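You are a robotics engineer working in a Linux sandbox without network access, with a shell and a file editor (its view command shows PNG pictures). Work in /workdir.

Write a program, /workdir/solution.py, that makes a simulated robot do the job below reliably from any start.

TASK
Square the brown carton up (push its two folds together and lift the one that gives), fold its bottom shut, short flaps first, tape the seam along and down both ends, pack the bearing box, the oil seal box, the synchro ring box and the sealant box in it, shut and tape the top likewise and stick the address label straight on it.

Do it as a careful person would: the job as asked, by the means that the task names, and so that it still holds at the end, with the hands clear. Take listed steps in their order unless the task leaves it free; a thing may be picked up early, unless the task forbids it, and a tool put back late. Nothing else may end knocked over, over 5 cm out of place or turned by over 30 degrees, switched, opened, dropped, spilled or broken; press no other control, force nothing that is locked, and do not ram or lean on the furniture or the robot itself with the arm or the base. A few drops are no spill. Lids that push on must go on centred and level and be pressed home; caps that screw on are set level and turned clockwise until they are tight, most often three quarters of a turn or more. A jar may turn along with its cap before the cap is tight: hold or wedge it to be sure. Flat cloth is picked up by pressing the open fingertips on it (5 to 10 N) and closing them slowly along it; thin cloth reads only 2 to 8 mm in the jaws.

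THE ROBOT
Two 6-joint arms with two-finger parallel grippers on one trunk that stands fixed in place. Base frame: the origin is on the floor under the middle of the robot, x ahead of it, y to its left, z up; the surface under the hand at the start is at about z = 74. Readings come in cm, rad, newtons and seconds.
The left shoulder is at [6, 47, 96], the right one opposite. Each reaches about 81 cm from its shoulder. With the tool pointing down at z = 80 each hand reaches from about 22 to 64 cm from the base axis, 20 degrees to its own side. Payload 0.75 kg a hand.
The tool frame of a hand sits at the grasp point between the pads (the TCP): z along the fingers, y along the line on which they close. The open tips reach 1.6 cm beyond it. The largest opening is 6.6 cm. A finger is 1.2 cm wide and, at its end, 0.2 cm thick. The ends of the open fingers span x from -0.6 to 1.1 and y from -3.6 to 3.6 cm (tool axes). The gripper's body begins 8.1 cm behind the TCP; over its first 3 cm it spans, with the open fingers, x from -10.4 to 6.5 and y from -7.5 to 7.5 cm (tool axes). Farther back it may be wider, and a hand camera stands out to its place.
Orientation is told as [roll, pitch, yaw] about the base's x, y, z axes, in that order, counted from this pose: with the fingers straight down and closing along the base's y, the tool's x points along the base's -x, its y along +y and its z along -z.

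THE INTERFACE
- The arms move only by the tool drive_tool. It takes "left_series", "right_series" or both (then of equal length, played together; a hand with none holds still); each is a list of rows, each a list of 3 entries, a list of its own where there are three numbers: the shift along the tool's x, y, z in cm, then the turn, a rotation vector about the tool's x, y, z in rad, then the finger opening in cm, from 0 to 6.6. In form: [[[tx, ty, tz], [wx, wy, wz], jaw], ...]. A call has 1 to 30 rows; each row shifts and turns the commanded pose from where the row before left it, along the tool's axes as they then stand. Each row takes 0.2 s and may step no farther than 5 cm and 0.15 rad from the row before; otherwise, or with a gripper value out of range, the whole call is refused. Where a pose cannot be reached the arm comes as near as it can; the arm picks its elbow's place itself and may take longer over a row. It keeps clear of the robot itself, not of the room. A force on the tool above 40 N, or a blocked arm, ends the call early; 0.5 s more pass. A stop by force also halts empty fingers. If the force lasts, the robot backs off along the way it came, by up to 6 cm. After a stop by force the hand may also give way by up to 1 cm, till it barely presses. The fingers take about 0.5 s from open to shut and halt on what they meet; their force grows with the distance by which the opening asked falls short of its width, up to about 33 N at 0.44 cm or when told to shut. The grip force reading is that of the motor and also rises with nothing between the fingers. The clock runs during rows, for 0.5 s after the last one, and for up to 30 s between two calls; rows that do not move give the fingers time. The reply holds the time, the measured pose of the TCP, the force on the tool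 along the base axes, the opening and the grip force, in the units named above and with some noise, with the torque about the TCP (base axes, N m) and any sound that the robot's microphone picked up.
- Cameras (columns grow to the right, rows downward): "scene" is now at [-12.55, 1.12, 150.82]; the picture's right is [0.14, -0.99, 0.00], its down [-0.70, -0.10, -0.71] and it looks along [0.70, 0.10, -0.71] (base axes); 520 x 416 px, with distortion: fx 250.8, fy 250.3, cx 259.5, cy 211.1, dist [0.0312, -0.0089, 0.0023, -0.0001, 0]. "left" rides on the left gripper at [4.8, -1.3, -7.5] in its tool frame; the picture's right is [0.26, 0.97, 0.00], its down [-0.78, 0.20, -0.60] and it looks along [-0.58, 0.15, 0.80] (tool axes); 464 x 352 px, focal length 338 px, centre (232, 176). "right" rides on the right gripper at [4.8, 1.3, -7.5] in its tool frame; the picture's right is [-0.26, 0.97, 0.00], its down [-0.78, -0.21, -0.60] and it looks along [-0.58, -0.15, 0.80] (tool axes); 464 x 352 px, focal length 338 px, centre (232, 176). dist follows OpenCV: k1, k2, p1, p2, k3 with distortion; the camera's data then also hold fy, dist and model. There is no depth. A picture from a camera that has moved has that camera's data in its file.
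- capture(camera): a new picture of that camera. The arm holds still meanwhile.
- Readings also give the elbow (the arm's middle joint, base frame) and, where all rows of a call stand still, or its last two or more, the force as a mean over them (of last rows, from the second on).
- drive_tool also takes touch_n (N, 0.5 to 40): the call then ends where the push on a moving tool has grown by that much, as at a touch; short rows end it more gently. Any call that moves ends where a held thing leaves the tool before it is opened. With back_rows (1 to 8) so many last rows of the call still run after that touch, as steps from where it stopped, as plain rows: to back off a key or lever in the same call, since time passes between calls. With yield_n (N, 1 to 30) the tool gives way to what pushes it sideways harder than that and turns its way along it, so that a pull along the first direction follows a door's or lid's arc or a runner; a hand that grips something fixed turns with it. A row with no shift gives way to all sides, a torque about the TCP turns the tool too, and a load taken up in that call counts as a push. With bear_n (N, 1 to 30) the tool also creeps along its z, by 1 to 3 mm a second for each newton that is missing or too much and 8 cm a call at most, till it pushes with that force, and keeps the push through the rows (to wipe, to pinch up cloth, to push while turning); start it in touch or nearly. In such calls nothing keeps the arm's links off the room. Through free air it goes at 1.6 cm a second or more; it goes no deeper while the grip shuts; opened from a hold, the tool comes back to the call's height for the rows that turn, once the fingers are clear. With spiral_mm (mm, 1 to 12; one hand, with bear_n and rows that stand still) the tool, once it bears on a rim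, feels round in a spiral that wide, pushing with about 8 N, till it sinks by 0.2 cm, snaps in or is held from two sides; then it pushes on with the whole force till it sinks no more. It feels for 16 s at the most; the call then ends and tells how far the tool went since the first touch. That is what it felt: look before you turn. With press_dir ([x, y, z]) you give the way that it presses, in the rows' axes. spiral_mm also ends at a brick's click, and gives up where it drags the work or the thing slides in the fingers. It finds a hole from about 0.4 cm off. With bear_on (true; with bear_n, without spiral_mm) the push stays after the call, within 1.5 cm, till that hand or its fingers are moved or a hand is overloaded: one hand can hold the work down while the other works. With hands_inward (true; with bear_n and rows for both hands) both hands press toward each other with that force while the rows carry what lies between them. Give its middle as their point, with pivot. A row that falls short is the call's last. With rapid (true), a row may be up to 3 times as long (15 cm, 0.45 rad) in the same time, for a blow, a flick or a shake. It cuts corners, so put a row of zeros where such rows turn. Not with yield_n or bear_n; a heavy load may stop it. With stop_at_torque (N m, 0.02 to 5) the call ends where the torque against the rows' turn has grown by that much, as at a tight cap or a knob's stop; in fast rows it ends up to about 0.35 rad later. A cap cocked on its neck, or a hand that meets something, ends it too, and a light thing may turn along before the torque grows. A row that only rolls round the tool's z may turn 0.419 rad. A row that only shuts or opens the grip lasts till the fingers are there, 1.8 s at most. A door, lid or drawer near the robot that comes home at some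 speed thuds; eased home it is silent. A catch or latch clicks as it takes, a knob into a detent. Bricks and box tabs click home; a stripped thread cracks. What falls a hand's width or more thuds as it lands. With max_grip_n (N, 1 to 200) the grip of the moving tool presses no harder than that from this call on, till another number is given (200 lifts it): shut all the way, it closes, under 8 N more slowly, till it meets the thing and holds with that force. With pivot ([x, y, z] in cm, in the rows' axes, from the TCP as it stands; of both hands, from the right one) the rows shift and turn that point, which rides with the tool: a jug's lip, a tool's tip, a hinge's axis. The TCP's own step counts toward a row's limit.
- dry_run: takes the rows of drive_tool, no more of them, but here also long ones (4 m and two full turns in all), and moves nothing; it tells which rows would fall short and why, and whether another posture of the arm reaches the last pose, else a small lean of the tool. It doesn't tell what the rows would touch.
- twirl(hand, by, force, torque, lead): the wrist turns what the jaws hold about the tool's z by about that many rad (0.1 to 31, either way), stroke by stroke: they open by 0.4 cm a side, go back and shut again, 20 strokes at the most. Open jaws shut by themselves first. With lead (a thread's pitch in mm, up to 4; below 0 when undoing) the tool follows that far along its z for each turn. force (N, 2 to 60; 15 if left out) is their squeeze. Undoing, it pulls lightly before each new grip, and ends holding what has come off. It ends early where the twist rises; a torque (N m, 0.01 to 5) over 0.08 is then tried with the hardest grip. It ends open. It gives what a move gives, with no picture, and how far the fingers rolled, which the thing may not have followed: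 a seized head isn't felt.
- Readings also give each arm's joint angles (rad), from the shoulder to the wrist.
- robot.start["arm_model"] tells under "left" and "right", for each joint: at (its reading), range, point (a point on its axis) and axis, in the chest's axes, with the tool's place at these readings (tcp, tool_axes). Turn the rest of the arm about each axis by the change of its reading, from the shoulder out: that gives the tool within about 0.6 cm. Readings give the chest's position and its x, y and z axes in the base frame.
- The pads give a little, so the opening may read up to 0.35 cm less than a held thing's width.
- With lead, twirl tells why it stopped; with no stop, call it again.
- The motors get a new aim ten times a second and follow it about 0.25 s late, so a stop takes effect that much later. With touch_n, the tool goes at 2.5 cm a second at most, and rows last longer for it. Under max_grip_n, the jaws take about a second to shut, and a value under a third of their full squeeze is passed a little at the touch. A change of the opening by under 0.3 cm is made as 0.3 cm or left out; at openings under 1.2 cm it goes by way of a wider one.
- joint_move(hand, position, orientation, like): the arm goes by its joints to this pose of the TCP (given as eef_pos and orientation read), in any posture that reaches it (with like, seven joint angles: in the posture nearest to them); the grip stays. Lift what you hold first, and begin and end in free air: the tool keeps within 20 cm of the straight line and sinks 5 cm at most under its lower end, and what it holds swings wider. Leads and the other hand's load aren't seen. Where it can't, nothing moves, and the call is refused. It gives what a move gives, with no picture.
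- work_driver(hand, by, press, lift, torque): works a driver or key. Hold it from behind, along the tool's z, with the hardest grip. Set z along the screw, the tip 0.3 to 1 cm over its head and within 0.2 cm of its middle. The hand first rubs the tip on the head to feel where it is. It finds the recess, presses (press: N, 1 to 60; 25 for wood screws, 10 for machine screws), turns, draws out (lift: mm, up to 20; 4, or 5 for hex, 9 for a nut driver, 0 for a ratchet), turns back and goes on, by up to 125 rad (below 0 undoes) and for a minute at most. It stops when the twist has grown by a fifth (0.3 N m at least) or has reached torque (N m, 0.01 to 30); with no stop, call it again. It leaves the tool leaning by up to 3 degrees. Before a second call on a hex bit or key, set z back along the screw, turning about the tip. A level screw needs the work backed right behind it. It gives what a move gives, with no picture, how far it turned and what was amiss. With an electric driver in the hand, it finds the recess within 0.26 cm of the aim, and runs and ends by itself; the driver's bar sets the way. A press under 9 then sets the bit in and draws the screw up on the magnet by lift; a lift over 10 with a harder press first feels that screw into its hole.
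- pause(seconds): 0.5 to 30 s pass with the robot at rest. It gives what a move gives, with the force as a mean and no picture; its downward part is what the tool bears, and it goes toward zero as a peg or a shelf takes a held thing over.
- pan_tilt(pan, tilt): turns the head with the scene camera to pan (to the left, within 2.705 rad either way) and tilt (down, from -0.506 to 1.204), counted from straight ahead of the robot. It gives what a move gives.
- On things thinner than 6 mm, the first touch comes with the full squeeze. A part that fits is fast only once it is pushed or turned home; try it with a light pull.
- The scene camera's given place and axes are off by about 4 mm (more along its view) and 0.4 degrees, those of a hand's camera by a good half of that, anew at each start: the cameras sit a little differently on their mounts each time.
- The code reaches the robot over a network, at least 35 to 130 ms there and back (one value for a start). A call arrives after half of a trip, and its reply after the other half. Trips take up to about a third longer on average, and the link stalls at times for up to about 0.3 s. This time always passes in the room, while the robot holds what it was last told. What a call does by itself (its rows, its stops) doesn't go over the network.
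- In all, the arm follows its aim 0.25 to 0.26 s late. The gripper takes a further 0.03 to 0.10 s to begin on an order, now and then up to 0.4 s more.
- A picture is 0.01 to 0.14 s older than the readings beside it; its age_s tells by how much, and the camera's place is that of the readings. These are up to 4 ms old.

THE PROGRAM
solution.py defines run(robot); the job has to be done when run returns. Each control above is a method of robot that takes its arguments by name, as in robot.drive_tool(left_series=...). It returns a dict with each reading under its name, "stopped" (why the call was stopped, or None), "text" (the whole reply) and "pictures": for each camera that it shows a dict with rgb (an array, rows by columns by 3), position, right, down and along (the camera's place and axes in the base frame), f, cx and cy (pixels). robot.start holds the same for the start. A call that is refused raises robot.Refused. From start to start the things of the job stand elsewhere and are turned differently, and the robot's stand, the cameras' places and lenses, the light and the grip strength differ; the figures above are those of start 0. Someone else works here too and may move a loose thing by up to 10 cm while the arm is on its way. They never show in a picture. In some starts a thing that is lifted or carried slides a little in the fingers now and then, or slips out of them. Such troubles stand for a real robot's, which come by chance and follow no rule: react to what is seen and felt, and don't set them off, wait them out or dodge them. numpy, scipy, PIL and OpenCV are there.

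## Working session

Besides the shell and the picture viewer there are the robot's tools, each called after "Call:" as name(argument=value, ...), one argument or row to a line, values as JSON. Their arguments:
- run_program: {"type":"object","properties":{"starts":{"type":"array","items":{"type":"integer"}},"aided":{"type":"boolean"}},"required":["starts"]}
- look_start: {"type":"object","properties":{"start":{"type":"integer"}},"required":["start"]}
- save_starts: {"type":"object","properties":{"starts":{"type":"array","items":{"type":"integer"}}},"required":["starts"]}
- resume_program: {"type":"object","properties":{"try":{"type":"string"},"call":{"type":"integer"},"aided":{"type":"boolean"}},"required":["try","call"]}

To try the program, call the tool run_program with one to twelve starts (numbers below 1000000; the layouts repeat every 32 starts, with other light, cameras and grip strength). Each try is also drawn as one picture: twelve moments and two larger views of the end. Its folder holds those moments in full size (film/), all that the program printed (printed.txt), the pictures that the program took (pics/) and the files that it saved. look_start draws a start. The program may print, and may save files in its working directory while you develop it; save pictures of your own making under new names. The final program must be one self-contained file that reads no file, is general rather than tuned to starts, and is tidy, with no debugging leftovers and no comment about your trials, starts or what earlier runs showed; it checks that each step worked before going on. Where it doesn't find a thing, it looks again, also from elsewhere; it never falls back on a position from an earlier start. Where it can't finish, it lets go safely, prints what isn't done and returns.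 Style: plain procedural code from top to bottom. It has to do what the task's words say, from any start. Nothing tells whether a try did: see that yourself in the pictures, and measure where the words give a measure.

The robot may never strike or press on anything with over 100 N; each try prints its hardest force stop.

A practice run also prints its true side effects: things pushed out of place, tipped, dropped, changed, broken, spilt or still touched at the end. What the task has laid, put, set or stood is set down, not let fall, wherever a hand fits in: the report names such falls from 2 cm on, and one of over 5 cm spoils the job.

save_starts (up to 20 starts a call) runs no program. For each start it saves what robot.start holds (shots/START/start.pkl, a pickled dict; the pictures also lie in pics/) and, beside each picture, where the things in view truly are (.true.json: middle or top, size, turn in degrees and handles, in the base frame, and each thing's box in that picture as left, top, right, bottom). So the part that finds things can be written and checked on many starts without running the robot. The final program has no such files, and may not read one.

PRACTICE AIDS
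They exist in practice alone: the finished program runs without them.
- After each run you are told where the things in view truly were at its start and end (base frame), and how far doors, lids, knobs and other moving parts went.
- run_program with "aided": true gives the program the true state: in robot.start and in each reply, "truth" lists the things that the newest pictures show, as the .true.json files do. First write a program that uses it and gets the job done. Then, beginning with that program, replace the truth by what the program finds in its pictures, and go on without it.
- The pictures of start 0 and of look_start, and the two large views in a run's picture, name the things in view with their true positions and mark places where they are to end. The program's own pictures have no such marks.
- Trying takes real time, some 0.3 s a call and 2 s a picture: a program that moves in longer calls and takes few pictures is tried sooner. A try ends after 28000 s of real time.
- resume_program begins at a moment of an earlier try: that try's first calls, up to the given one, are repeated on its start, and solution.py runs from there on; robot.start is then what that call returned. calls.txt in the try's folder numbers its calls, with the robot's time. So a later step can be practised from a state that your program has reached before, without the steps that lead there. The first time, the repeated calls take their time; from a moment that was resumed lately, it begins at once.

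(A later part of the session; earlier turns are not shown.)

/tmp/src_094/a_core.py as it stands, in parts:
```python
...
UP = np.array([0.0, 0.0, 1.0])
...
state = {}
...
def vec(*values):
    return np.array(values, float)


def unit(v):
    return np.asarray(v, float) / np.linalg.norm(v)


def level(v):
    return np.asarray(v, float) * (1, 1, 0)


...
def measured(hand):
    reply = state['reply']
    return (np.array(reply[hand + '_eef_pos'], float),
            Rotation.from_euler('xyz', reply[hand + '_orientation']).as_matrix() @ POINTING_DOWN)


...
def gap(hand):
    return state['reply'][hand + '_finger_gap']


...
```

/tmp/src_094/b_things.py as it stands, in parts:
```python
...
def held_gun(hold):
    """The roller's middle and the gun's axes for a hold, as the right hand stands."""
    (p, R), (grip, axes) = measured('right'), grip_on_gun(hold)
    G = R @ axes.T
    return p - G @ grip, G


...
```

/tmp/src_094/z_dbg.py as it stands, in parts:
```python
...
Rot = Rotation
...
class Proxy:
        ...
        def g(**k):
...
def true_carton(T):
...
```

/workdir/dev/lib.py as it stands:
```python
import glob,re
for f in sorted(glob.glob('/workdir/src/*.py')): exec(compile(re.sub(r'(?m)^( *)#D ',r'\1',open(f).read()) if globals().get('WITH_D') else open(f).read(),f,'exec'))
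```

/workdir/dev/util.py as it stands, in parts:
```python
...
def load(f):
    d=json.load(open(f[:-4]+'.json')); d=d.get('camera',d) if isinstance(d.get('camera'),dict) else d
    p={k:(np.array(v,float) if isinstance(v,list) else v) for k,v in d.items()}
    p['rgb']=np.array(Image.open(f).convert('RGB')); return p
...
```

```bash
cd /workdir && cat src/g_label.py src/h_job.py src/z_dbg.py; cat dev/o.sh dev/mk.sh; cat /tmp/j2.py; cat /tmp/t9.py
```

```text
# ---------------------------------------------------------------- the label
# The label is pinched at its near end. A grip tells how far askew the fingers come, how far aside from the middle
# they pinch, and how the hand is rolled.

LABEL_GRIPS = {'left': ((-0.2, 0), (0.1, 0), (-0.5, 0), (-0.8, 0), (-0.85, 1.5)),
               'right': ((0.9, -0.5), (1.1, -1.0), (1.3, -1.3))}


def pinch_point(end, f, skew, aside, _):
    return end + (1.75 - 0.45 * abs(skew)) * f + aside * np.cross(UP, f)


def fetching(grip):
    """Poses that come up to the label's free end, pinch it and peel it up off the feeder."""
    middle, along = state['label']
    R = tilted(turn(UP, grip[0]) @ along, 1.25, grip[2])
    pinch = pinch_point(middle - LABEL_LENGTH / 2 * along, along, *grip) + 0.35 * UP
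    return [tip_at(pinch - back * unit(level(R[:, 2])) + ahead * along + up * UP, R)
            for back, ahead, up in ((6, -1, 0), (3, 0, 0), (0, 0, 0), (0, 0.6, 1.9), (0, 1.3, 4.3), (0, 1.8, 7.2), (0, 1.8, 13))]


def laying(end, f, grip):
    """Poses that hold the label level over where its near end goes, then set its far end on and lay it down."""
    def holding(ahead, up, tilt):
        R = tilted(f, tilt, grip[2])
        return tip_at(pinch_point(end, f, *grip) + ahead * f + up * UP, turn(np.sign(R[2, 1]) * R[:, 1], grip[0]) @ R)

    free = LABEL_LENGTH - 1.5
    return [holding(0, 8.5, 1.55)] + [holding(free * (1 - np.cos(a)), 0.4 + free * np.sin(a), 1.0)
                                      for a in (0.95, 0.75, 0.6, 0.45, 0.3, 0.15, 0.0)]


def label_end():
    """Where the label's near end goes on the carton, and the way along it."""
    middle, f = carton_pose()
    return middle + (HEIGHT / 2 + CARD) * UP - LABEL_LENGTH / 2 * f, f


def way_with_label():
    """The hand, grip and wrist postures, for fetching and laying, that keep farthest from limits and from the carton."""
    ways = []
    for hand in HANDS:
        for grip in ((*place, roll) for place in LABEL_GRIPS[hand] for roll in (-np.pi / 2, np.pi / 2)):
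            fetch, lay = ([comfort(hand, poses, flip) for flip in (False, True)] for poses in (fetching(grip), laying(*label_end(), grip)))
            room = clearance(hand, [joints_for(hand, *pose) for pose in fetching(grip)], ['carton']).min()
            awkward = 0.06 * abs(grip[0] + 0.2) + 0.03 * (SIDE[hand] * grip[2] > 0)
            ways += [(min(fetch[a], lay[b], 0.1 + 0.06 * room, 0.2) - awkward + 0.02 * (a == b), hand, grip, a, b)
                     for a in (False, True) for b in (False, True)]
    #D print('label way', max(ways))
    return max(ways)[1:]


def take_label(hand, grip, flip):
    before = state['label'][0]
    poses = fetching(grip)
    travel(hand, poses[0] + (3.0,), flip)
    see_label()
    need(np.linalg.norm(state['label'][0] - before) < 1.5, 'the label has been moved')
    if np.linalg.norm(measured(hand)[0] - poses[0][0]) > 5:
        travel(hand, poses[0], flip)
    steer(hand, poses[:3] + poses[2:3])
    set_jaw(hand, 0)
    #D print('pinched', tip(hand), true_of('address label')); mark()
    steer(hand, poses[3:], 4)
    #D print('off', tip(hand), true_of('address label')); mark()


def aim_label(hand, grip, flip):
    """Hold the label over the carton and straighten it by sight; returns the poses that lay it down."""
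    end, along = label_end()
    travel(hand, laying(end, along, grip)[0], flip)
    for _ in range(3):
        steer(hand, laying(end, along, grip)[:1] * 2)
        see_carton()
        middle, f = carton_pose()
        seen = see_held_label(hand, along) or see_held_label(hand, along)
        need(seen is not None, 'the label is not in the hand')
        askew = wrap(bearing(f) - seen[1], np.pi)
        #D print('over', tip(hand), true_of('address label'), true_line()); mark()
        end = middle + (HEIGHT / 2 + CARD) * UP + level(end - seen[0]) @ turn(UP, askew).T
        along = turn(UP, askew) @ along
        if abs(askew) < 0.03:
            break
    return laying(end, along, grip)


def put_label_on():
    """Lay the label along the seam with one hand, and hold it down with the other while the fingers peel off."""
    see_carton(HANDS)
    see_label()
    hand, grip, fetch_flip, lay_flip = way_with_label()
    take_label(hand, grip, fetch_flip)
    poses = aim_label(hand, grip, lay_flip)
    steer(hand, poses[1:3])
    steer(hand, poses[3:], 4)
    #D print('down', tip(hand), true_of('address label')); mark()
    (middle, f), helper = carton_pose(), other(hand)
    R = tilted(unit(np.cross(UP, f) - f), 0.6) if helper == 'right' else tilted(-np.cross(UP, f), 0.9)
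    pressing = lambda up: tip_at(middle + (HEIGHT / 2 + CARD + up) * UP, R, 0.0)
    travel(helper, pressing(6))
    steer(helper, [pressing(4), pressing(2)])
    move(4, **{helper: pressing(-2)})
    set_jaw(hand, 1.5)
    back = unit(level(poses[-1][1][:, 2]))
    move(3, **{hand: shifted(hand, 0.6 * UP - 6 * back)})
    move(**{hand: shifted(hand, 6 * UP - 3 * back)})
    move(**{helper: pressing(6)})
    #D print('out', true_of('address label'), true_line()); mark()


def press_label():
    """Press the label on all along, and see that it lies straight."""
    for hand in HANDS:
        park(hand)
    see_carton(HANDS)
    middle, f = carton_pose()
    top = middle + (HEIGHT / 2 + CARD) * UP
    centre, along = seek('the label', lambda picture: find_label(picture, top[2], (*top[:2], 14), bearing(f)))
    R = tilted(along, 0.0)
    travel('right', tip_at(centre + 6 * UP, R, 5.5))
    for s in (4.8, 1.6, -1.6, -4.8):
        steer('right', [tip_at(centre + s * along + 2.5 * UP, R)])
        move(6, right=[tip_at(centre + s * along + z * UP, R) for z in (-1.5, 3)])
    move(right=shifted('right', 6 * UP))
    park('right')
    #D print('label', centre - top, np.degrees(bearing(along) - bearing(f)).round(1), true_of('address label'), true_line())
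    if abs(wrap(bearing(along) - bearing(f), np.pi)) > 0.15:
        raise Failed('the label is askew')


# ---------------------------------------------------------------- the job

def let_go(hand):
    """Set down what a hand holds, and lift the hand."""
    restart(hand, measured(hand))
    if state['jaw'][hand] == 0 and gap(hand) > 0.2:
        for _ in range(30):
            height = measured(hand)[0][2]
            if move(6, **{hand: shifted(hand, -1.2 * UP)}) or measured(hand)[0][2] - state['goal'][hand][0][2] > 1.0 \
                    and height - measured(hand)[0][2] < 0.3:
                break
        set_jaw(hand, OPEN)
        restart(hand, measured(hand))
    p, R = measured(hand)
    lift = max((z for z in range(2, 12, 2) if slack(hand, p + z * UP, R, joints(hand)[4] < 0) > 0 and p[2] + z < 112), default=0)
    move(8, **{hand: (p + lift * UP, R)})


def persist(step, *arguments, hands=HANDS):
    """Do a step, beginning it anew with free hands where it hasn't worked."""
    for tries_left in (3, 2, 1, 0):
        try:
            return step(*arguments)
        except Again as trouble:
            if not tries_left:
                raise
            print('Once more, as', trouble)
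            for hand in hands:
                let_go(hand)
            for hand in hands:
                park(hand)


def turn_over():
    persist(tip_on_end)
    persist(set_upright)


def run(robot):
    steps = [('finding the things', survey),
             ('making way for the carton', make_way),
             ('squaring the carton up', square_up),
             ('standing it bottom up', stand_up),
             ('keeping the board in its place', make_way),
             ('shutting and taping its bottom', shut_and_tape),
             ('turning it over', turn_over),
             ('opening its top', ready_for_packing),
             *(('packing the ' + name, pack, name) for name in BOXES),
             ('shutting and taping its top', shut_and_tape),
             ('putting the label on', put_label_on),
             ('pressing the label down', press_label)]
    begin(robot)
    for done, (what, *step) in enumerate(steps):
        #D if done < FIRST: continue
        #D if done > LAST: return print('ENDED EARLY as asked')
        try:
            #D mark('%d %s' % (done, what))
            persist(*step)
        except (Failed, robot.Refused) as trouble:
            for hand in HANDS:
                let_go(hand)
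            print('Stopped, as %s. Not done: %s.' % (trouble, ', '.join(step[0] for step in steps[done:])))
            return
    print('The job is done.')


# ================= development aids
import pickle, copy, glob, os, sys, time, warnings
warnings.simplefilter('ignore')
np.set_printoptions(precision=2, suppress=True, linewidth=190, legacy='1.25')
Rot = Rotation
DBG = {'n': 0, 'log': {}, 'calls': [], 'marks': {}, 'truth': {}}
DBGV = False
QUIET = True
FROM = ()
FIRST, LAST = 0, 99
class Proxy:
    def __init__(s, r): s.r = r; s.start = r.start; s.Refused = r.Refused
    def __getattr__(s, name):
        f = getattr(s.r, name)
        def g(**k):
            try: out = f(**k)
            except s.Refused as e:
                DBG['n'] += 1; print('REFUSED', name, str(e)[:200]); raise
            DBG['n'] += 1
            if out.get('stopped'): print('#%d STOP' % DBG['n'], name, out['stopped'][:110])
            if 'out of reach' in out['text'] and DBG['n'] > DBG.get('oor', -99) + 25: DBG['oor'] = DBG['n']; print('#%d OUT OF REACH' % DBG['n'], [l[:5] + l[58:120] for l in out['text'].split('\n') if 'out of reach' in l])
            snd = [l[:100] for l in out['text'].split('\n') if l.startswith('heard') and 'thud' in l]
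            if snd: print('#%d' % DBG['n'], snd)
            DBG['calls'].append((DBG['n'], name, copy.deepcopy(state.get('aim')), {a: b for a, b in k.items() if 'series' not in a}, {a: b for a, b in out.items() if a != 'pictures'}, copy.deepcopy({a: state[a] for a in ('aim', 'goal', 'trim', 'jaw') if a in state})))
            if 'truth' in out: DBG['truth'] = {t['name'].replace('brown carton ', ''): t for t in out['truth']}
            if name == 'capture': mark()
            return out
        return g
def mark(tag=''):
    DBG['log'][DBG['n']] = copy.deepcopy({k: ({a: b for a, b in v.items() if a != 'pictures'} if k == 'reply' else v) for k, v in state.items() if k != 'robot'})
    if tag: DBG['marks'][tag] = DBG['n']; print('MARK', tag, 'call', DBG['n'], 't %.0f' % state['reply'].get('clock', 0), 'cpu %.0f' % time.process_time())
def force(h):
    r = state['reply']; return np.array(r.get(h + '_mean force', r[h + '_contact_force']), float)
def rep(tag, *hands):
    mark()
    for h in hands or HANDS:
        p, R = measured(h); a, Ra = state['goal'][h]
        print('#%d %s %s tip' % (DBG['n'], tag, h[0]), tip(h).round(1), 'miss', (p - a).round(1), np.degrees(rotvec(R @ Ra.T)).round(0), 'trim', state['trim'][h][:3].round(1), 'F', force(h).round(0), 'gap', gap(h), 'q', joints(h).round(1))
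def true_carton(T):
    th = None
    for k in ('left wall', 'right wall'):
        if k in T: th = np.radians(T[k]['now'])
    if 'back wall' in T: th = np.radians(180 - T['back wall']['now'])
    if th is None: th = np.pi / 2
    X, Y, Z = np.eye(3); e = vec(np.cos(th), 0, np.sin(th)); ne = vec(-np.sin(th), 0, np.cos(th))
    mid = {'front': (11 * X - .175 * Z, -X, 5.05), 'right': (22 * X + 7.5 * e - .175 * ne, -e, 4.68), 'back': (11 * X + 15 * e + .175 * Z, X, 5.05), 'left': (7.5 * e + .175 * ne, e, 4.68)}
    m, w = [], []
    for n, (c, ax, d) in mid.items():
        for end, sg in (('bottom', -1), ('top', 1)):
            t = T.get('%s %s flap' % (n, end))
            if t: m += [c + sg * d * Y, c + sg * d * Y - sg * 6 * ax]; w += [vec(*t['pivot']), vec(*t['pivot']) + 6 * vec(*t['axis'])]
        t = T.get(n + ' wall')
        if t: m += [c, c - 6 * Y]; w += [vec(*t['centre']), vec(*t['centre']) + 6 * vec(*t['axis'])]
    assert len(m) > 2
    m, w = np.array(m), np.array(w)
    R = Rot.align_vectors(w - w.mean(0), m - m.mean(0))[0].as_matrix()
    o = w.mean(0) - R @ m.mean(0)
    return o, R, th
def true_line():
    T = DBG['truth']
    try: o, R, th = true_carton(T)
    except Exception as e: return 'no truth'
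    c = o + R @ vec(11 + 7.5 * np.cos(th), 0, 7.5 * np.sin(th))
    return 'c %s yaw %.0f up %.0f/%.0f th %.0f ' % (c.round(1), np.degrees(bearing(R[:, 0])), np.degrees(np.arcsin(R[2, 0])), np.degrees(np.arcsin(R[2, 1])), np.degrees(th)) + ' '.join('%s%s%.0f' % (k[0], k.split()[1][0].upper(), t['now']) for k, t in sorted(T.items()) if 'flap' in k and abs(t['now']) > 1.5)
def brief(tag='', *hands):
    mark(); print('#%d' % DBG['n'], tag, true_line(), *['%s %s' % (h[0], tip(h).round(1)) for h in hands])
def saw(c, ranges):
    print('#%d SAW' % DBG['n'], c['place'][:2].round(1), 'yaw %.0f share %.2f' % (np.degrees(c['yaw']), c['share']), *['%s %.0f' % (k, c[k]) for k in ranges], '|', true_line())
def tape_st(tag):
    top, f = carton_pose(); top = top + 5.4 * UP
    T = DBG['truth']; B = np.stack([f, np.cross(UP, f), UP]); p, R = measured('right'); o, Gm = held_gun(state['hold'])
    true = ''
    if 'red tape gun' in T:
        t = T['red tape gun']; d = vec(*t['centre']) - vec(*t['handles'][0])
        G = Rot.align_vectors([d, Gm[:, 1]], [vec(9.35, 1.7, 0), vec(0, 1, 0)], weights=[1, 10])[0].as_matrix()
        true = (B @ (vec(*t['centre']) + G @ vec(14.15, -5.05, 0) - top)).round(1)
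    mark(); print('#%d' % DBG['n'], tag, 'nom', (B @ (o - top)).round(1), 'true', true, 'tz %.1f' % state['trim']['right'][2], gap('right'), true_line().split(' th ')[0][2:], DBG.pop('tape', ''))
def true_of(name):
    t = DBG['truth'].get(name); return t and (t['centre'], t['yaw'], t.get('tilt'))
real_run = main = run
def run(robot):
    robot = Proxy(robot)
    out = sys.stdout; sys.stdout = open('out.txt', 'w', buffering=1)
    try:
        if FROM:
            if isinstance(FROM, dict):
                st = int(os.getcwd().split('start')[-1]); globals()['FROM'] = (FROM[st][0], st, FROM[st][1])
                if len(FROM) and 'STEP' in globals(): globals()['FIRST'] = STEP[st]
            begin(robot)
            d = glob.glob('/workdir/runs/%03d_start%d' % FROM[:2])[0]
            old = pickle.load(open(d + '/log.pkl', 'rb'))
            state.update(old['log'][max(k for k in old['log'] if k <= FROM[2])]); DBG['n'] = FROM[2]
            if FROM[2] not in old['log']:
                c = [c for c in old['calls'] if c[0] == FROM[2]][0]
                state.update(c[5] if len(c) > 5 else dict(aim=c[2]))
            DBG['log'] = {k: v for k, v in old['log'].items() if k <= FROM[2]}
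            if 'left_eef_pos' in robot.start: state['reply'] = robot.start
            globals()['begin'] = lambda robot: None
            main(robot)
        else: real_run(robot)
    except Failed as e: print('FAILED', e)
    except Exception:
        import traceback; print('CRASH', traceback.format_exc()[-900:])
    finally:
        if QUIET: robot.r.pan_tilt(pan=2.6, tilt=-0.4)
        mark(); pickle.dump(DBG, open('log.pkl', 'wb')); sys.stdout.close(); sys.stdout = out
        print(open('out.txt').read().split('\n')[-2][:200])
LENIENT = False
_check_tape = check_tape
def check_tape():
    try: _check_tape()
    except Again as e:
        key = ('tapefail', state['carton']['lower']); DBG[key] = DBG.get(key, 0) + 1
        if not LENIENT or 'open' in str(e) or ('seam' in str(e) and DBG[key] < 2): raise
        print('IGNORED', e)
#!/bin/bash
# o.sh run start...: compact out.txt; env F=first line regex, X=exclude, G=include, W=width, N=max lines
for s in "${@:2}"; do echo "== $s"; sed -n "/${F:-MARK}/,\$p" /workdir/runs/$(printf %03d $1)_start$s/out.txt | sed -E 's/ +/ /g; s/\[ /[/g; s/ \]/]/g; s/drive_tool stopped in //; s/the force on the tool passed its limit at//; s/\(the readings.*//; s/Not done:.*//; s/ up -?0\/-?(90|0)//; s/share //; s/\. / /g; s/\.\]/]/g' | grep -Ev "${X:-zzzz}" | grep -E "${G:-.}" | cut -c1-${W:-150} | head -${N:-200}; done
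#!/bin/bash
# mk.sh [< body]  -> solution.py (debug build) from src/*.py;  final.sh strips the '#D ' lines
cd /workdir; { cat src/*.py | sed 's/^\( *\)#D /\1/'; [ -t 0 ] || cat; } > solution.py; python3 -m py_compile solution.py && rm -rf __pycache__
import pickle,sys,numpy as np
exec(open('/workdir/dev/vis.py').read())
d=pickle.load(open('/workdir/runs/%s/log.pkl'%sys.argv[1],'rb'))
hands=[{'l':'left','r':'right'}[c] for c in (sys.argv[4] if len(sys.argv)>4 else 'lr')]
for c in d['calls']:
    if int(sys.argv[2])<=c[0]<=int(sys.argv[3]) and 'truth' in c[4]:
        o=c[4]; DBG['truth']={t['name'].replace('brown carton ',''):t for t in o['truth']}
        if 'left_eef_pos' not in o: continue
        state['reply']=o
        s=' '.join('| %s %s lag %s F %s'%(h[0].upper(),tip(h).round(1),(measured(h)[0]-c[2][h][0]).round(1),np.round(o[h+'_contact_force']).astype(int)) for h in hands)
        print(' '.join(('%d %s %s'%(c[0],true_line().replace(' up 0/-90','').replace(' up -0/-90',''),s)).split()).replace('[ ','[').replace(' ]',']'))
exec(open('/workdir/dev/vis.py').read())
import re
RUN=sys.argv[1]
def gun_true(T,Gm):
    t=T['red tape gun']; d=vec(*t['centre'])-vec(*t['handles'][0])
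    G=Rot.align_vectors([d,Gm[:,1]],[vec(9.35,1.7,0),vec(0,1,0)],weights=[1,10])[0].as_matrix()
    return vec(*t['centre'])+G@vec(14.15,-5.05,0),G
def rel(T,Gm):
    o,R,th=true_carton(T); c=o+R@vec(11,0,7.5); f=unit(level(R[:,0])); f*=np.sign(f[0]); nn=np.cross(UP,f)
    r,G=gun_true(T,Gm); return vec((r-c)@f,(r-c)@nn,r[2]-c[2]-5.4),np.degrees(np.arctan2(G[:,0]@f,-G[2,0])),np.degrees(np.arcsin(G[:,2]@f)),np.degrees(np.arcsin(G[2,2]))
for s in map(int,sys.argv[2:]):
    D=pickle.load(open('/workdir/runs/%s_start%d/log.pkl'%(RUN,s),'rb')); C={c[0]:c for c in D['calls']}
    txt=open('/workdir/runs/%s_start%d/out.txt'%(RUN,s)).read()
    for a,b,res in re.findall(r'(?s)#(\d+) top (?:(?! top ).)*?#(\d+) wall .*?near ([\d.]+)',txt):
        a,b=int(a),int(b); state.update(D['log'][a]); out=[]
        for n in range(a-1,b+1):
            if n not in C or C[n][1]!='drive_tool': continue
            state['reply']=C[n][4]; T={t['name'].replace('brown carton ',''):t for t in C[n][4].get('truth',[])}
            try: r,lean,yw,rl=rel(T,held_gun(state['hold'])[1])
            except Exception: continue
            hd=''.join(l[7:11] for l in C[n][4]['text'].split('\n') if l.startswith('heard'))
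            if n<=a or n>a+5 and r[0]>-12.75 and len(out)<7: out.append('%s%.1f,%.1f,%.1f L%.0f g%.2f%s'%('T' if n<=a else '',*r,lean,gap('right')-state['loose'],' '+hd if hd else ''))
        print(s,res,' | '.join(out))
```

```bash
cd /workdir && cat /tmp/t8.py; python3 /tmp/t8.py 094 32 33 34 38 41 44 52 55 63 2>&1 | cut -c1-220; python3 /tmp/t9.py 094 32 33 34 38 41 44 | cut -c1-260
```

```text
exec(open('/workdir/dev/vis.py').read())
import re
RUN=sys.argv[1]
def gun_true(T,Gm):
    t=T['red tape gun']; d=vec(*t['centre'])-vec(*t['handles'][0])
    G=Rot.align_vectors([d,Gm[:,1]],[vec(9.35,1.7,0),vec(0,1,0)],weights=[1,10])[0].as_matrix()
    return vec(*t['centre'])+G@vec(14.15,-5.05,0),G
for s in map(int,sys.argv[2:]):
    D=pickle.load(open('/workdir/runs/%s_start%d/log.pkl'%(RUN,s),'rb')); C={c[0]:c for c in D['calls']}
    txt=open('/workdir/runs/%s_start%d/out.txt'%(RUN,s)).read()
    out=str(s)
    for n,tag,res in re.findall(r'#(\d+) (hover|beside|wall|on|over|top|lean|away) |tape seam [\d.]+ near ([\d.]+)',txt):
        if res: print(out,'=>',res); out=str(s); continue
        n=int(n); state.update(D['log'][n]); T={t['name'].replace('brown carton ',''):t for t in C[n][4].get('truth',[])} if 'truth' in C[n][4] else {}
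        if tag in('away','on','beside'): continue
        try:
            o,R,th=true_carton(T); c=o+R@vec(11,0,7.5); f=unit(level(R[:,0])); f*=np.sign(f[0]); nn=np.cross(UP,f)
            ro,Gm=held_gun(state['hold']); r,G=gun_true(T,Gm); m,fb=carton_pose(); nb=np.cross(UP,fb)
            out+=' | %s %.1f [b%.1f n%.1f sw%.1f]'%(tag,(r-c)@nn,(r-c)@nn-(r-m)@nb,(ro-m)@nb,state['hold'][2])
        except Exception as e: out+=' | %s ?'%tag
32 | over ? | over ? | hover -13.2 [b0.3 n-13.9 sw3.0] | wall 0.6 [b0.3 n-0.3 sw3.0] | over 0.4 [b0.2 n0.0 sw3.0] | top 0.1 [b0.2 n0.0 sw3.0] | top -0.1 [b0.0 n-0.2 sw3.0] | lean 2.5 [b-0.0 n-0.0 sw0.2] | wall 1.4 [b0.0 
32 | hover -13.2 [b0.3 n-13.6 sw3.3] | wall 0.4 [b0.3 n-0.2 sw3.3] | over 0.9 [b0.3 n-0.1 sw3.3] | top 0.4 [b0.2 n-0.5 sw3.3] | top 0.3 [b-0.0 n-0.2 sw3.3] | lean 0.1 [b-0.0 n0.8 sw3.8] | wall -0.6 [b-0.0 n0.4 sw3.8] => 
33 | over 13.6 [b0.5 n18.6 sw3.8] | over 13.4 [b0.3 n18.9 sw3.8] | hover -13.1 [b0.0 n-13.2 sw1.6] | wall -0.2 [b0.0 n-0.5 sw1.6] | over 0.4 [b0.0 n0.1 sw1.6] | top -0.2 [b-0.0 n0.0 sw1.6] | top -0.3 [b0.1 n0.1 sw1.6] | 
33 | hover -13.3 [b0.2 n-13.2 sw1.5] | wall -0.3 [b0.2 n-0.5 sw1.5] | over 1.3 [b0.1 n0.1 sw1.5] | top 0.3 [b0.1 n0.0 sw1.5] | top -0.2 [b0.1 n-0.0 sw1.5] | lean -0.9 [b0.1 n1.4 sw2.8] | wall -2.1 [b0.1 n0.7 sw2.8] => 0.
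34 | over ? | over ? | hover -13.5 [b0.3 n-13.9 sw1.3] | wall 0.1 [b0.3 n-0.6 sw1.3] | over 0.1 [b-0.3 n-0.1 sw1.3] | top -0.2 [b-0.5 n0.0 sw1.3] | top -1.6 [b-1.0 n-0.5 sw1.3] | lean -2.7 [b-1.0 n-0.1 sw2.4] | wall -2.8
34 | hover -13.3 [b0.1 n-13.4 sw1.0] | wall -0.2 [b0.1 n-0.3 sw1.0] | over 0.6 [b0.1 n0.1 sw1.0] | top -0.5 [b0.1 n-0.3 sw1.0] | top -0.3 [b0.2 n0.0 sw1.0] | lean -1.3 [b0.2 n1.4 sw3.0] | wall -3.0 [b0.2 n-0.0 sw3.0] => 
38 | over ? | over ? | hover -12.5 [b0.2 n-12.7 sw0.9] | wall -0.0 [b0.3 n-0.3 sw0.9] | over -0.5 [b-0.6 n-0.3 sw0.9] | top -1.4 [b-0.9 n-0.1 sw0.9] | top -1.6 [b-0.9 n-0.1 sw0.9] | lean -2.1 [b-0.9 n2.3 sw4.2] | wall -4
38 | hover -13.6 [b0.1 n-14.0 sw1.2] | wall 0.1 [b0.0 n-0.2 sw1.2] | over 1.0 [b0.0 n-0.1 sw1.2] | top 0.0 [b-0.5 n-0.2 sw1.2] | top -0.5 [b-1.0 n-0.0 sw1.2] | lean -1.9 [b-1.4 n-0.2 sw1.2] | wall -1.9 [b-0.9 n0.3 sw1.2]
38 | hover -13.0 [b0.1 n-12.9 sw0.4] | wall -0.1 [b0.1 n-0.3 sw0.4] | over 0.2 [b0.1 n-0.1 sw0.4] | top -0.1 [b0.2 n-0.1 sw0.4] | top -0.2 [b0.2 n-0.0 sw0.4] | lean -1.1 [b0.2 n-0.5 sw0.4] | wall -0.6 [b0.2 n0.3 sw0.4] =
41 | over ? | over ? | hover -13.0 [b0.7 n-13.7 sw0.8] | wall 0.4 [b0.7 n-0.0 sw0.8] | over 0.8 [b0.7 n-0.1 sw0.8] | top 0.1 [b0.3 n-0.1 sw0.8] | top -0.7 [b-0.5 n-0.1 sw0.8] | lean 3.3 [b-0.6 n-0.3 sw-2.6] | wall 4.1 [b
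44 | over ? | over ? | hover -14.1 [b0.6 n-13.9 sw1.6] | wall -0.3 [b0.6 n-0.5 sw1.6] | over 0.9 [b0.5 n0.0 sw1.6] | top -0.4 [b-0.1 n0.0 sw1.6] | top -1.1 [b-0.7 n-0.0 sw1.6] | lean -0.8 [b-0.8 n-0.2 sw1.6] | wall -1.0 
44 | hover -14.8 [b0.2 n-14.3 sw1.4] | wall -0.6 [b0.2 n-0.5 sw1.4] | over 0.9 [b0.2 n-0.3 sw1.4] | top 0.3 [b0.2 n0.2 sw1.4] | top 0.1 [b0.1 n-0.0 sw1.4] | lean -0.0 [b0.1 n-0.3 sw1.4] | wall -0.2 [b0.1 n0.1 sw1.4] => 1
52 | over 16.5 [b-4.8 n15.3 sw1.4] | over 16.0 [b-5.2 n15.6 sw1.4] | hover -13.4 [b0.3 n-14.0 sw0.6] | wall 0.2 [b0.3 n-0.5 sw0.6] | over 0.9 [b0.2 n0.1 sw0.6] | top 0.8 [b0.2 n-0.1 sw0.6] | top 0.7 [b0.1 n-0.1 sw0.6] | 
52 | hover -13.2 [b0.6 n-14.3 sw0.7] | wall 0.9 [b0.6 n-0.5 sw0.7] | over 1.7 [b0.6 n0.1 sw0.7] | top 1.1 [b0.6 n-0.3 sw0.7] | top 1.0 [b0.5 n-0.3 sw0.7] | lean -0.2 [b0.5 n0.4 sw3.4] | wall -0.0 [b0.5 n0.6 sw3.4] => 1.0
55 | over ? | over ? | hover -13.0 [b0.2 n-12.8 sw2.9] | wall -0.4 [b0.2 n-0.3 sw2.9] | over -0.1 [b0.2 n-0.3 sw2.9] | top -0.8 [b0.2 n-0.3 sw2.9] | top -1.2 [b-0.5 n-0.1 sw2.9] | lean -2.0 [b-0.5 n-0.3 sw2.9] | wall -1.
55 | hover -12.9 [b0.3 n-13.1 sw3.3] | wall 0.2 [b0.4 n-0.2 sw3.3] | over 1.1 [b0.4 n-0.3 sw3.3] | top -0.1 [b0.3 n-0.1 sw3.3] | top -0.1 [b0.2 n0.1 sw3.3] | lean -0.1 [b0.2 n0.2 sw3.3] | wall -0.2 [b0.2 n0.0 sw3.3] => 1
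63 | over ? | over ? | hover -13.1 [b0.1 n-13.7 sw-1.1] | wall -0.0 [b0.1 n-0.8 sw-1.1] | over 0.6 [b0.1 n-0.1 sw-1.1] | top 0.4 [b0.0 n-0.1 sw-1.1] | top -0.4 [b-0.3 n-0.4 sw-1.1] | lean 0.4 [b-0.3 n-0.3 sw-1.4] | wall 
32 0.00 T-10.1,0.0,1.0 L31 g0.00 rip | T-12.4,-0.1,0.1 L28 g0.00 | -12.7,2.4,-2.3 L55 g0.05 | -12.5,1.9,-3.0 L54 g0.11 | -12.5,1.8,-3.1 L52 g0.16 | -12.4,1.4,-3.5 L50 g0.21 | -12.5,1.3,-4.2 L48 g0.26
32 1.00 T-10.2,0.5,1.0 L31 g0.00 rip | T-12.0,0.3,0.5 L29 g0.00 | -12.7,0.2,0.2 L56 g0.00 | -12.4,0.2,-0.0 L57 g0.00 | -12.5,0.4,-0.2 L57 g0.00 | -12.5,-0.0,-1.2 L56 g0.00 | -12.6,-0.1,-1.9 L55 g0.00
33 0.00 T-9.8,-0.3,1.0 L28 g0.00 | T-10.2,-0.3,1.0 L30 g0.03 | -12.7,-2.8,-1.9 L55 g0.00 | -12.7,-2.9,-2.2 L55 g0.00 | -12.6,-2.7,-2.3 L54 g0.00 | -12.6,-2.7,-2.3 L54 g0.00 | -12.7,-3.0,-3.3 L50 g0.10
33 0.14 T-8.9,-0.2,1.0 L29 g0.00 rip | T-10.1,-0.2,1.1 L29 g0.00 rip | -12.6,-0.3,0.4 L53 g0.00 | -12.4,-0.4,0.1 L54 g0.00 | -12.3,-0.5,-0.2 L54 g0.00 | -12.4,-0.6,-1.2 L53 g0.00 | -12.3,-0.9,-1.8 L53 g0.00
34 0.00 T-10.0,-1.0,1.0 L24 g0.00 rip | T-12.6,-1.6,-0.2 L21 g0.00 | -12.6,-2.7,-2.2 L55 g0.00 | -12.6,-2.5,-2.4 L54 g0.00 | -12.5,-2.3,-2.7 L53 g0.00 | -12.5,-2.3,-2.9 L52 g0.03 | -12.6,-2.7,-3.6 L50 g0.11
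34 0.00 T-9.7,-0.4,1.0 L25 g0.00 rip | T-10.6,-0.3,1.0 L25 g0.00 | -12.7,-1.3,-1.1 L53 g0.00 | -12.5,-1.6,-1.4 L53 g0.00 | -12.6,-1.8,-1.6 L52 g0.00 | -12.5,-1.8,-1.8 L52 g0.00 | -12.5,-2.1,-2.0 L52 g0.00
38 0.00 T-9.9,-1.5,1.0 L34 g0.17 | T-10.9,-1.6,0.9 L34 g0.17 | -12.7,-3.4,-2.0 L57 g0.00 | -12.7,-3.4,-2.2 L56 g0.00 | -12.7,-3.9,-3.3 L51 g0.13 | -12.7,-4.1,-3.8 L49 g0.15 | -12.7,-4.6,-4.3 L48 g0.26
38 0.00 T-9.6,-0.4,1.0 L28 g0.00 rip | T-10.6,-0.5,1.0 L28 g0.00 | -12.7,-1.7,-1.6 L67 g0.00 | -12.6,-1.3,-1.9 L66 g0.00 | -12.6,-1.5,-2.1 L65 g0.00 | -12.5,-1.6,-2.3 L64 g0.05 | -12.6,-1.9,-3.1 L61 g0.09
38 1.00 T-9.7,-0.3,1.0 L27 g0.00 rip | T-10.2,-0.2,1.0 L28 g0.00 | -12.7,-1.1,-2.5 L59 g0.00 | -12.5,-0.8,-2.6 L58 g0.00 | -12.4,-0.7,-2.6 L57 g0.00 | -12.4,-0.6,-2.7 L56 g0.00 rip
41 0.00 T-9.8,-0.4,0.9 L36 g0.09 rip | T-10.7,-0.7,0.9 L37 g0.09 | -12.7,3.7,-5.2 L49 g0.27 | -12.7,3.9,-5.4 L48 g0.29 snap | -12.7,3.9,-5.5 L47 g0.31 | -12.5,4.0,-5.6 L48 g0.33 | -12.6,4.1,-5.7 L47 g0.33
44 1.00 T-9.6,-0.9,1.0 L33 g0.05 rip | T-10.5,-1.1,1.0 L33 g0.05 | -12.7,-0.9,-3.8 L61 g0.00 | -12.7,-0.6,-4.0 L59 g0.00 | -12.7,-0.3,-4.3 L58 g0.00 | -12.6,-0.3,-4.4 L58 g0.02 | -12.6,-1.0,-5.1 L55 g0.11 rip
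44 1.00 T-10.0,-0.3,0.9 L34 g0.09 rip | T-13.7,0.1,-0.4 L27 g-0.04 | -12.6,0.4,-3.2 L58 g0.00 | -12.5,0.4,-3.5 L57 g0.00 | -12.5,0.5,-3.8 L56 g0.00 | -12.5,0.2,-4.3 L54 g0.02 | -12.4,-0.2,-4.7 L52 g0.13 rip
```

```bash
cd /workdir && cat > /tmp/t10.py <<'E'
exec(open('/workdir/dev/vis.py').read())
import re
RUN=sys.argv[1]
def gun_true(T,Gm):
    t=T['red tape gun']; d=vec(*t['centre'])-vec(*t['handles'][0])
    G=Rot.align_vectors([d,Gm[:,1]],[vec(9.35,1.7,0),vec(0,1,0)],weights=[1,10])[0].as_matrix()
    return vec(*t['centre'])+G@vec(14.15,-5.05,0),G
rows=[]
for s in map(int,sys.argv[2:]):
    D=pickle.load(open('/workdir/runs/%s_start%d/log.pkl'%(RUN,s),'rb')); C={c[0]:c for c in D['calls']}
    txt=open('/workdir/runs/%s_start%d/out.txt'%(RUN,s)).read()
    for h,w,t1,a,b,res in re.findall(r'(?s)#(\d+) beside .*?#(\d+) wall .*?#(\d+) top .*?#(\d+) top .*?#(\d+) lean .*?near ([\d.]+)',txt):
        state.update(D['log'][int(a)]); hold=state['hold'].copy(); o='%d %s re %.1f hold %s'%(s,res,state['roller error'],hold.round(1))
        for tag,n in (('beside',h),('top1',t1),('top',a),('lean',b)):
            n=int(n); 
            while C[n][1]!='drive_tool': n-=1
            state['reply']=C[n][4]; T={t['name'].replace('brown carton ',''):t for t in C[n][4].get('truth',[])}
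            ro,Gm=held_gun(hold)
            try: r,G=gun_true(T,Gm)
            except Exception: o+=' | ?'; continue
            e=(r-ro)
            o+=' | %s g(%.1f %.1f %.1f) ez %.1f tw %.2f'%(tag,*(e@Gm),e[2],gap('right')-state['loose'])
        print(o)
E
python3 /tmp/t10.py 094 32 33 34 37 38 41 44 50 52 55 60 63
```

```text
32 0.00 re 0.7 hold [18.9 -0.5  3. ] | beside g(-0.3 0.7 -0.4) ez 0.4 tw 0.00 | top1 g(-0.2 1.2 0.1) ez 0.7 tw 0.00 | top g(-0.3 1.2 -0.1) ez 0.7 tw 0.00 | lean g(-0.0 1.8 0.2) ez 1.5 tw 0.00
32 1.00 re 0.9 hold [19.  -0.4  3.3] | beside g(-0.2 0.8 -0.0) ez 0.3 tw 0.00 | top1 g(0.0 1.4 -0.8) ez 0.5 tw 0.00 | top g(-0.1 1.5 -0.5) ez 0.7 tw 0.00 | lean g(0.3 1.8 0.1) ez 1.2 tw 0.00
33 0.00 re 0.4 hold [17.8 -1.   1.6] | beside g(0.1 0.5 -0.2) ez -0.0 tw 0.00 | top1 g(0.5 1.0 0.2) ez -0.0 tw 0.00 | top g(0.6 1.4 0.5) ez 0.1 tw 0.03 | lean g(1.7 1.2 1.0) ez 0.0 tw 0.00
33 0.14 re 0.8 hold [17.6 -0.8  1.5] | beside g(0.3 0.9 0.2) ez -0.2 tw 0.00 | top1 g(1.0 1.6 -0.1) ez -0.3 tw 0.00 | top g(1.2 1.8 0.3) ez -0.2 tw 0.00 | lean g(2.3 1.2 0.9) ez -0.4 tw 0.00
34 0.00 re -1.0 hold [17.9 -0.6  1.3] | beside g(0.2 -0.7 -0.3) ez -0.3 tw 0.00 | top1 g(0.5 -0.7 -0.3) ez -0.8 tw 0.00 | top g(0.8 -0.7 0.1) ez -1.0 tw 0.00 | lean g(1.5 -0.7 0.5) ez -1.4 tw 0.00
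34 0.00 re -0.9 hold [17.6 -0.5  1. ] | beside g(0.5 -0.4 0.1) ez -0.6 tw 0.00 | top1 g(1.0 -0.4 0.4) ez -1.1 tw 0.00 | top g(1.2 -0.2 0.5) ez -1.2 tw 0.00 | lean g(1.9 -0.4 1.0) ez -1.4 tw 0.00
37 1.00 re -0.8 hold [18.9  0.4  0.4] | beside g(0.4 -0.7 -0.5) ez -0.5 tw 0.00 | top1 g(0.1 -0.4 -0.8) ez -0.3 tw 0.00 | top g(-0.1 0.0 -0.7) ez 0.1 tw 0.00 | lean g(-1.1 0.5 -1.2) ez 1.0 tw 0.00
38 0.00 re -0.1 hold [18.1 -0.9  0.9] | beside g(0.1 -0.1 -0.1) ez -0.1 tw 0.00 | top1 g(0.5 0.4 0.5) ez -0.3 tw 0.00 | top g(0.8 2.4 0.6) ez 0.5 tw 0.17 | lean g(1.3 -0.1 0.2) ez -0.8 tw 0.00
38 0.00 re -0.5 hold [18.2 -1.1  1.2] | beside g(-0.1 -0.3 -0.4) ez 0.0 tw 0.00 | top1 g(0.2 0.3 -0.6) ez -0.1 tw 0.00 | top g(0.4 0.3 -0.5) ez -0.2 tw 0.00 | lean g(0.9 0.2 0.3) ez -0.1 tw 0.00
38 1.00 re -0.2 hold [17.7 -0.6  0.4] | beside g(0.1 0.2 0.1) ez -0.1 tw 0.00 | top1 g(0.5 0.5 0.2) ez -0.3 tw 0.00 | top g(0.8 0.6 0.4) ez -0.4 tw 0.00 | lean g(1.5 0.6 0.8) ez -0.3 tw 0.00
41 0.00 re 0.5 hold [18.6  0.1  0.8] | beside g(0.6 0.5 -0.2) ez -0.5 tw 0.00 | top1 g(0.8 1.9 0.0) ez -0.0 tw 0.06 | top g(0.7 2.3 -0.0) ez 0.5 tw 0.09 | lean g(-0.2 0.5 -0.8) ez 0.6 tw 0.00
44 1.00 re 0.9 hold [18.7 -0.7  1.6] | beside g(-0.1 0.9 0.8) ez 0.2 tw 0.00 | top1 g(0.5 1.1 0.3) ez -0.1 tw 0.00 | top g(0.9 1.7 0.4) ez 0.0 tw 0.05 | lean g(0.8 -0.7 -0.1) ez -1.0 tw 0.00
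44 1.00 re 0.8 hold [18.8 -0.9  1.4] | beside g(-0.1 0.9 0.8) ez 0.1 tw 0.00 | top1 g(0.7 1.4 0.0) ez -0.1 tw 0.02 | top g(1.0 0.4 -0.0) ez -0.7 tw -0.04 | lean g(0.8 -0.6 -0.2) ez -0.9 tw 0.00
50 0.00 re 0.6 hold [19.1  0.2  1.4] | beside g(0.5 0.4 -0.4) ez -0.5 tw 0.00 | top1 g(0.5 2.4 -0.4) ez 0.4 tw 0.09 | top g(0.2 2.7 -0.5) ez 1.1 tw 0.11 | lean g(-0.8 1.0 -1.6) ez 1.4 tw 0.00
52 0.00 re -0.3 hold [19.6 -0.1  0.6] | beside g(-0.6 -0.1 -0.4) ez 0.6 tw 0.00 | top1 g(-0.6 -0.2 -0.7) ez 0.5 tw 0.00 | top g(-0.7 0.0 -0.7) ez 0.7 tw 0.00 | lean g(-1.6 0.3 -1.2) ez 0.8 tw 0.00
52 1.00 re -0.8 hold [19.9 -0.2  0.7] | beside g(-0.9 -0.3 -0.4) ez 0.9 tw 0.00 | top1 g(-1.0 -0.2 -0.8) ez 0.8 tw 0.00 | top g(-1.2 -0.3 -0.7) ez 1.0 tw 0.00 | lean g(-2.0 0.2 -1.4) ez 0.9 tw 0.00
55 0.00 re 1.2 hold [18.4 -0.7  2.9] | beside g(-0.2 0.9 0.6) ez 0.3 tw 0.00 | top1 g(0.1 1.2 0.7) ez 0.3 tw 0.00 | top g(0.3 1.3 0.6) ez 0.3 tw 0.00 | lean g(0.8 0.6 1.3) ez 0.1 tw 0.00
55 1.00 re 1.3 hold [18.4 -0.7  3.3] | beside g(0.1 1.0 0.4) ez -0.0 tw 0.00 | top1 g(0.7 1.7 0.3) ez -0.0 tw 0.00 | top g(0.9 2.0 0.4) ez 0.2 tw 0.02 | lean g(1.4 0.7 0.6) ez -0.2 tw 0.00
60 0.00 re 0.5 hold [17.9 -0.4  1.3] | beside g(-0.0 0.2 0.3) ez 0.0 tw 0.00 | top1 g(0.5 0.5 0.3) ez -0.2 tw -0.03 | top g(0.4 0.3 0.3) ez -0.3 tw 0.00 | lean g(1.0 0.4 0.8) ez -0.2 tw -0.03
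63 1.00 re -1.1 hold [19.2 -0.3 -1.1] | beside g(-0.4 -0.9 -0.6) ez 0.3 tw 0.00 | top1 g(-0.3 -1.3 -0.5) ez -0.2 tw 0.00 | top g(-0.4 -1.2 -0.3) ez -0.1 tw 0.00 | lean g(-1.4 -1.2 -0.9) ez -0.6 tw 0.00
```

```bash
cd /workdir && cat > /tmp/t11.py <<'E'
exec(open('/workdir/dev/vis.py').read())
import re
RUN=sys.argv[1]
def gun_true(T,Gm):
    t=T['red tape gun']; d=vec(*t['centre'])-vec(*t['handles'][0])
    G=Rot.align_vectors([d,Gm[:,1]],[vec(9.35,1.7,0),vec(0,1,0)],weights=[1,10])[0].as_matrix()
    return vec(*t['centre'])+G@vec(14.15,-5.05,0),G
def rel(T,Gm):
    o,R,th=true_carton(T); c=o+R@vec(11,0,7.5); f=unit(level(R[:,0])); f*=np.sign(f[0]); nn=np.cross(UP,f)
    r,G=gun_true(T,Gm); return vec((r-c)@f,(r-c)@nn,r[2]-c[2]-5.4),np.degrees(np.arctan2(G[:,0]@f,-G[2,0])),c,f
for s in map(int,sys.argv[2:]):
    D=pickle.load(open('/workdir/runs/%s_start%d/log.pkl'%(RUN,s),'rb')); C={c[0]:c for c in D['calls']}
    txt=open('/workdir/runs/%s_start%d/out.txt'%(RUN,s)).read()
    for a,b,res in re.findall(r'(?s)#(\d+) lean .*?#(\d+) away .*?near ([\d.]+)',txt):
        if float(res)<0.5 and len(sys.argv)>3: continue
        a,b=int(a),int(b); state.update(D['log'][a]); out=[]; c0=None
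        for n in range(a,b-2):
            if n not in C or C[n][1]!='drive_tool': continue
            state['reply']=C[n][4]; T={t['name'].replace('brown carton ',''):t for t in C[n][4].get('truth',[])}
            try: r,lean,c,f=rel(T,held_gun(state['hold'])[1])
            except Exception: continue
            c0=c if c0 is None else c0
            hd=''.join(l[7:11] for l in C[n][4]['text'].split('\n') if l.startswith('heard'))
            push=-(measured('right')[0]-C[n][5]['goal']['right'][0])@f
            if r[0]>-12.9: out.append('%.1f,%.1f,%.1f L%.0f p%.1f c%.1f%s'%(*r,lean,push,(c-c0)@f,' '+hd.upper() if hd else ''))
        print(s,res,' | '.join(out))
E
python3 /tmp/t11.py 094 32 37 38 44 52 55 63; python3 /tmp/t11.py 094 33
```

```text
32 1.00 -12.8,0.4,0.6 L56 p-0.8 c0.0 | -12.7,0.2,0.2 L56 p-0.3 c0.0 | -12.4,0.2,-0.0 L57 p-0.4 c0.0 | -12.5,0.4,-0.2 L57 p0.2 c0.0 | -12.5,-0.0,-1.2 L56 p0.1 c0.0 | -12.6,-0.1,-1.9 L55 p0.4 c0.0 | -12.5,-0.4,-2.1 L55 p1.0 c0.0 | -12.4,-0.6,-3.0 L53 p0.6 c0.0 RIP | -12.4,-0.9,-4.1 L51 p0.8 c0.0 RIP | -12.3,-0.8,-4.8 L49 p0.2 c0.0 | -12.3,-0.8,-6.2 L48 p0.3 c0.0 SNAP | -12.2,-0.6,-7.3 L46 p0.2 c0.0 | -12.3,-0.5,-7.0 L43 p1.1 c0.0
37 1.00 -12.7,-0.3,-0.4 L58 p0.1 c0.0 | -12.7,0.2,-0.4 L57 p0.4 c0.0 | -12.8,0.3,-0.8 L56 p0.8 c0.0 | -12.6,-0.3,-1.4 L54 p1.0 c0.0 | -12.5,-0.6,-1.8 L53 p1.0 c0.0 | -12.4,-0.8,-2.2 L51 p1.1 c0.0 RIP | -12.4,-0.6,-2.8 L50 p1.1 c0.0 | -12.4,-0.7,-4.1 L50 p1.1 c0.0 RIP | -12.5,-0.8,-5.4 L50 p1.0 c0.0 | -12.3,-1.5,-6.3 L43 p1.2 c0.0 | -12.9,-1.2,-5.6 L32 p1.1 c-0.0 SNAP
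38 1.00 -12.7,-1.1,-2.5 L59 p0.1 c0.0 | -12.5,-0.8,-2.6 L58 p0.2 c0.0 | -12.4,-0.7,-2.6 L57 p0.6 c0.0 | -12.4,-0.6,-2.7 L56 p1.0 c0.0 RIP | -12.4,-0.7,-3.5 L55 p1.0 c0.0 | -12.4,-1.0,-5.1 L54 p0.8 c0.0 RIP | -12.4,-1.0,-5.8 L54 p1.0 c0.0 SNAP | -12.3,-1.2,-6.0 L46 p1.1 c0.0
44 1.00 -12.7,-0.9,-3.8 L61 p0.2 c0.0 | -12.7,-0.6,-4.0 L59 p0.4 c0.0 | -12.7,-0.3,-4.3 L58 p0.7 c0.0 | -12.6,-0.3,-4.4 L58 p1.2 c0.0 | -12.6,-1.0,-5.1 L55 p1.1 c0.0 RIP | -12.3,-1.0,-6.1 L54 p1.0 c0.0 | -12.3,-1.0,-7.1 L53 p0.9 c0.0 | -12.4,-1.4,-8.1 L53 p1.0 c0.0 | -12.8,-1.9,-8.6 L44 p1.6 c0.0
44 1.00 -12.6,0.4,-3.2 L58 p0.1 c0.0 | -12.5,0.4,-3.5 L57 p0.4 c0.0 | -12.5,0.5,-3.8 L56 p0.8 c0.0 | -12.5,0.2,-4.3 L54 p1.1 c0.0 | -12.4,-0.2,-4.7 L52 p1.0 c0.0 RIP | -12.4,-0.2,-5.9 L51 p1.0 c0.0 SNAP | -12.4,-0.1,-6.9 L51 p1.0 c0.0 | -12.4,-0.0,-7.7 L51 p1.0 c0.0 | -12.4,-0.2,-7.9 L45 p1.4 c0.0
52 1.00 -12.5,-0.7,-0.4 L69 p0.2 c0.0 | -12.6,-0.3,-0.5 L68 p0.6 c0.0 | -12.4,-0.0,-0.5 L68 p1.2 c0.0 RIP | -12.5,-0.3,-1.8 L65 p1.3 c0.0 | -12.6,-0.8,-2.9 L62 p1.3 c0.0 RIP | -12.4,-1.1,-4.3 L56 p1.2 c0.0 | -12.4,-0.9,-4.1 L45 p1.1 c0.0 | -12.9,-1.0,-3.8 L35 p1.5 c0.0 SNAP
55 1.00 -12.5,-0.4,-3.1 L58 p-0.2 c0.0 | -12.5,-0.4,-3.4 L57 p0.2 c0.0 | -12.5,-0.5,-3.9 L56 p0.5 c0.0 | -12.4,-0.5,-4.0 L55 p0.7 c0.0 | -12.3,-0.2,-4.2 L53 p0.9 c0.0 RIP | -12.3,-0.1,-5.4 L52 p0.8 c0.0 SNAP | -12.4,-0.2,-6.6 L51 p0.8 c0.0 RIP | -12.4,-0.4,-7.6 L51 p0.7 c0.0 | -12.2,-0.5,-7.5 L45 p0.9 c0.0
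63 1.00 -12.8,0.8,-1.8 L66 p0.3 c0.0 | -12.7,1.0,-2.1 L65 p0.7 c0.0 | -12.7,1.0,-2.2 L65 p1.1 c0.0 RIP | -12.5,0.7,-2.9 L63 p1.5 c-0.0 | -12.5,0.0,-4.2 L60 p1.3 c-0.0 RIP | -12.5,-0.4,-5.0 L54 p1.2 c-0.0 | -12.5,-0.7,-5.9 L43 p1.1 c-0.0 | -12.7,-0.7,-5.4 L33 p1.1 c0.0 SNAP
33 0.00 -12.8,-2.5,-1.5 L56 p0.1 c0.0 | -12.8,-2.5,-1.7 L55 p0.1 c-0.0 | -12.7,-2.8,-1.9 L55 p0.4 c-0.0 | -12.7,-2.9,-2.2 L55 p0.3 c-0.0 | -12.6,-2.7,-2.3 L54 p0.6 c-0.0 | -12.6,-2.7,-2.3 L54 p1.2 c-0.0 | -12.7,-3.0,-3.3 L50 p0.2 c-0.0 | -12.6,-3.1,-3.6 L48 p0.3 c-0.0 | -12.5,-3.2,-3.8 L47 p0.6 c-0.0 SNAP | -12.6,-3.2,-3.7 L46 p1.0 c-0.0 | -12.7,-3.3,-3.8 L45 p1.3 c-0.0 | -12.9,-3.1,-3.9 L45 p1.0 c0.8
33 0.14 -12.3,-0.9,-1.8 L53 p1.0 c0.0 | -12.3,-1.1,-2.8 L52 p1.3 c0.0 | -12.3,-1.3,-3.7 L50 p0.8 c0.0 | -12.2,-1.9,-4.7 L48 p0.7 c0.0 | -12.4,-2.0,-5.5 L46 p0.4 c0.0 | -12.3,-2.0,-5.7 L45 p0.7 c0.0 SNAP | -12.3,-2.1,-5.7 L45 p1.2 c0.0 | -12.3,-2.0,-6.2 L44 p0.8 c0.0 | -12.4,-2.1,-6.4 L43 p1.3 c0.0 | -12.3,-2.2,-6.5 L42 p1.6 c0.0 | -12.3,-2.1,-6.6 L42 p2.2 c0.1 | -12.5,-2.2,-7.1 L44 p1.3 c1.8
```

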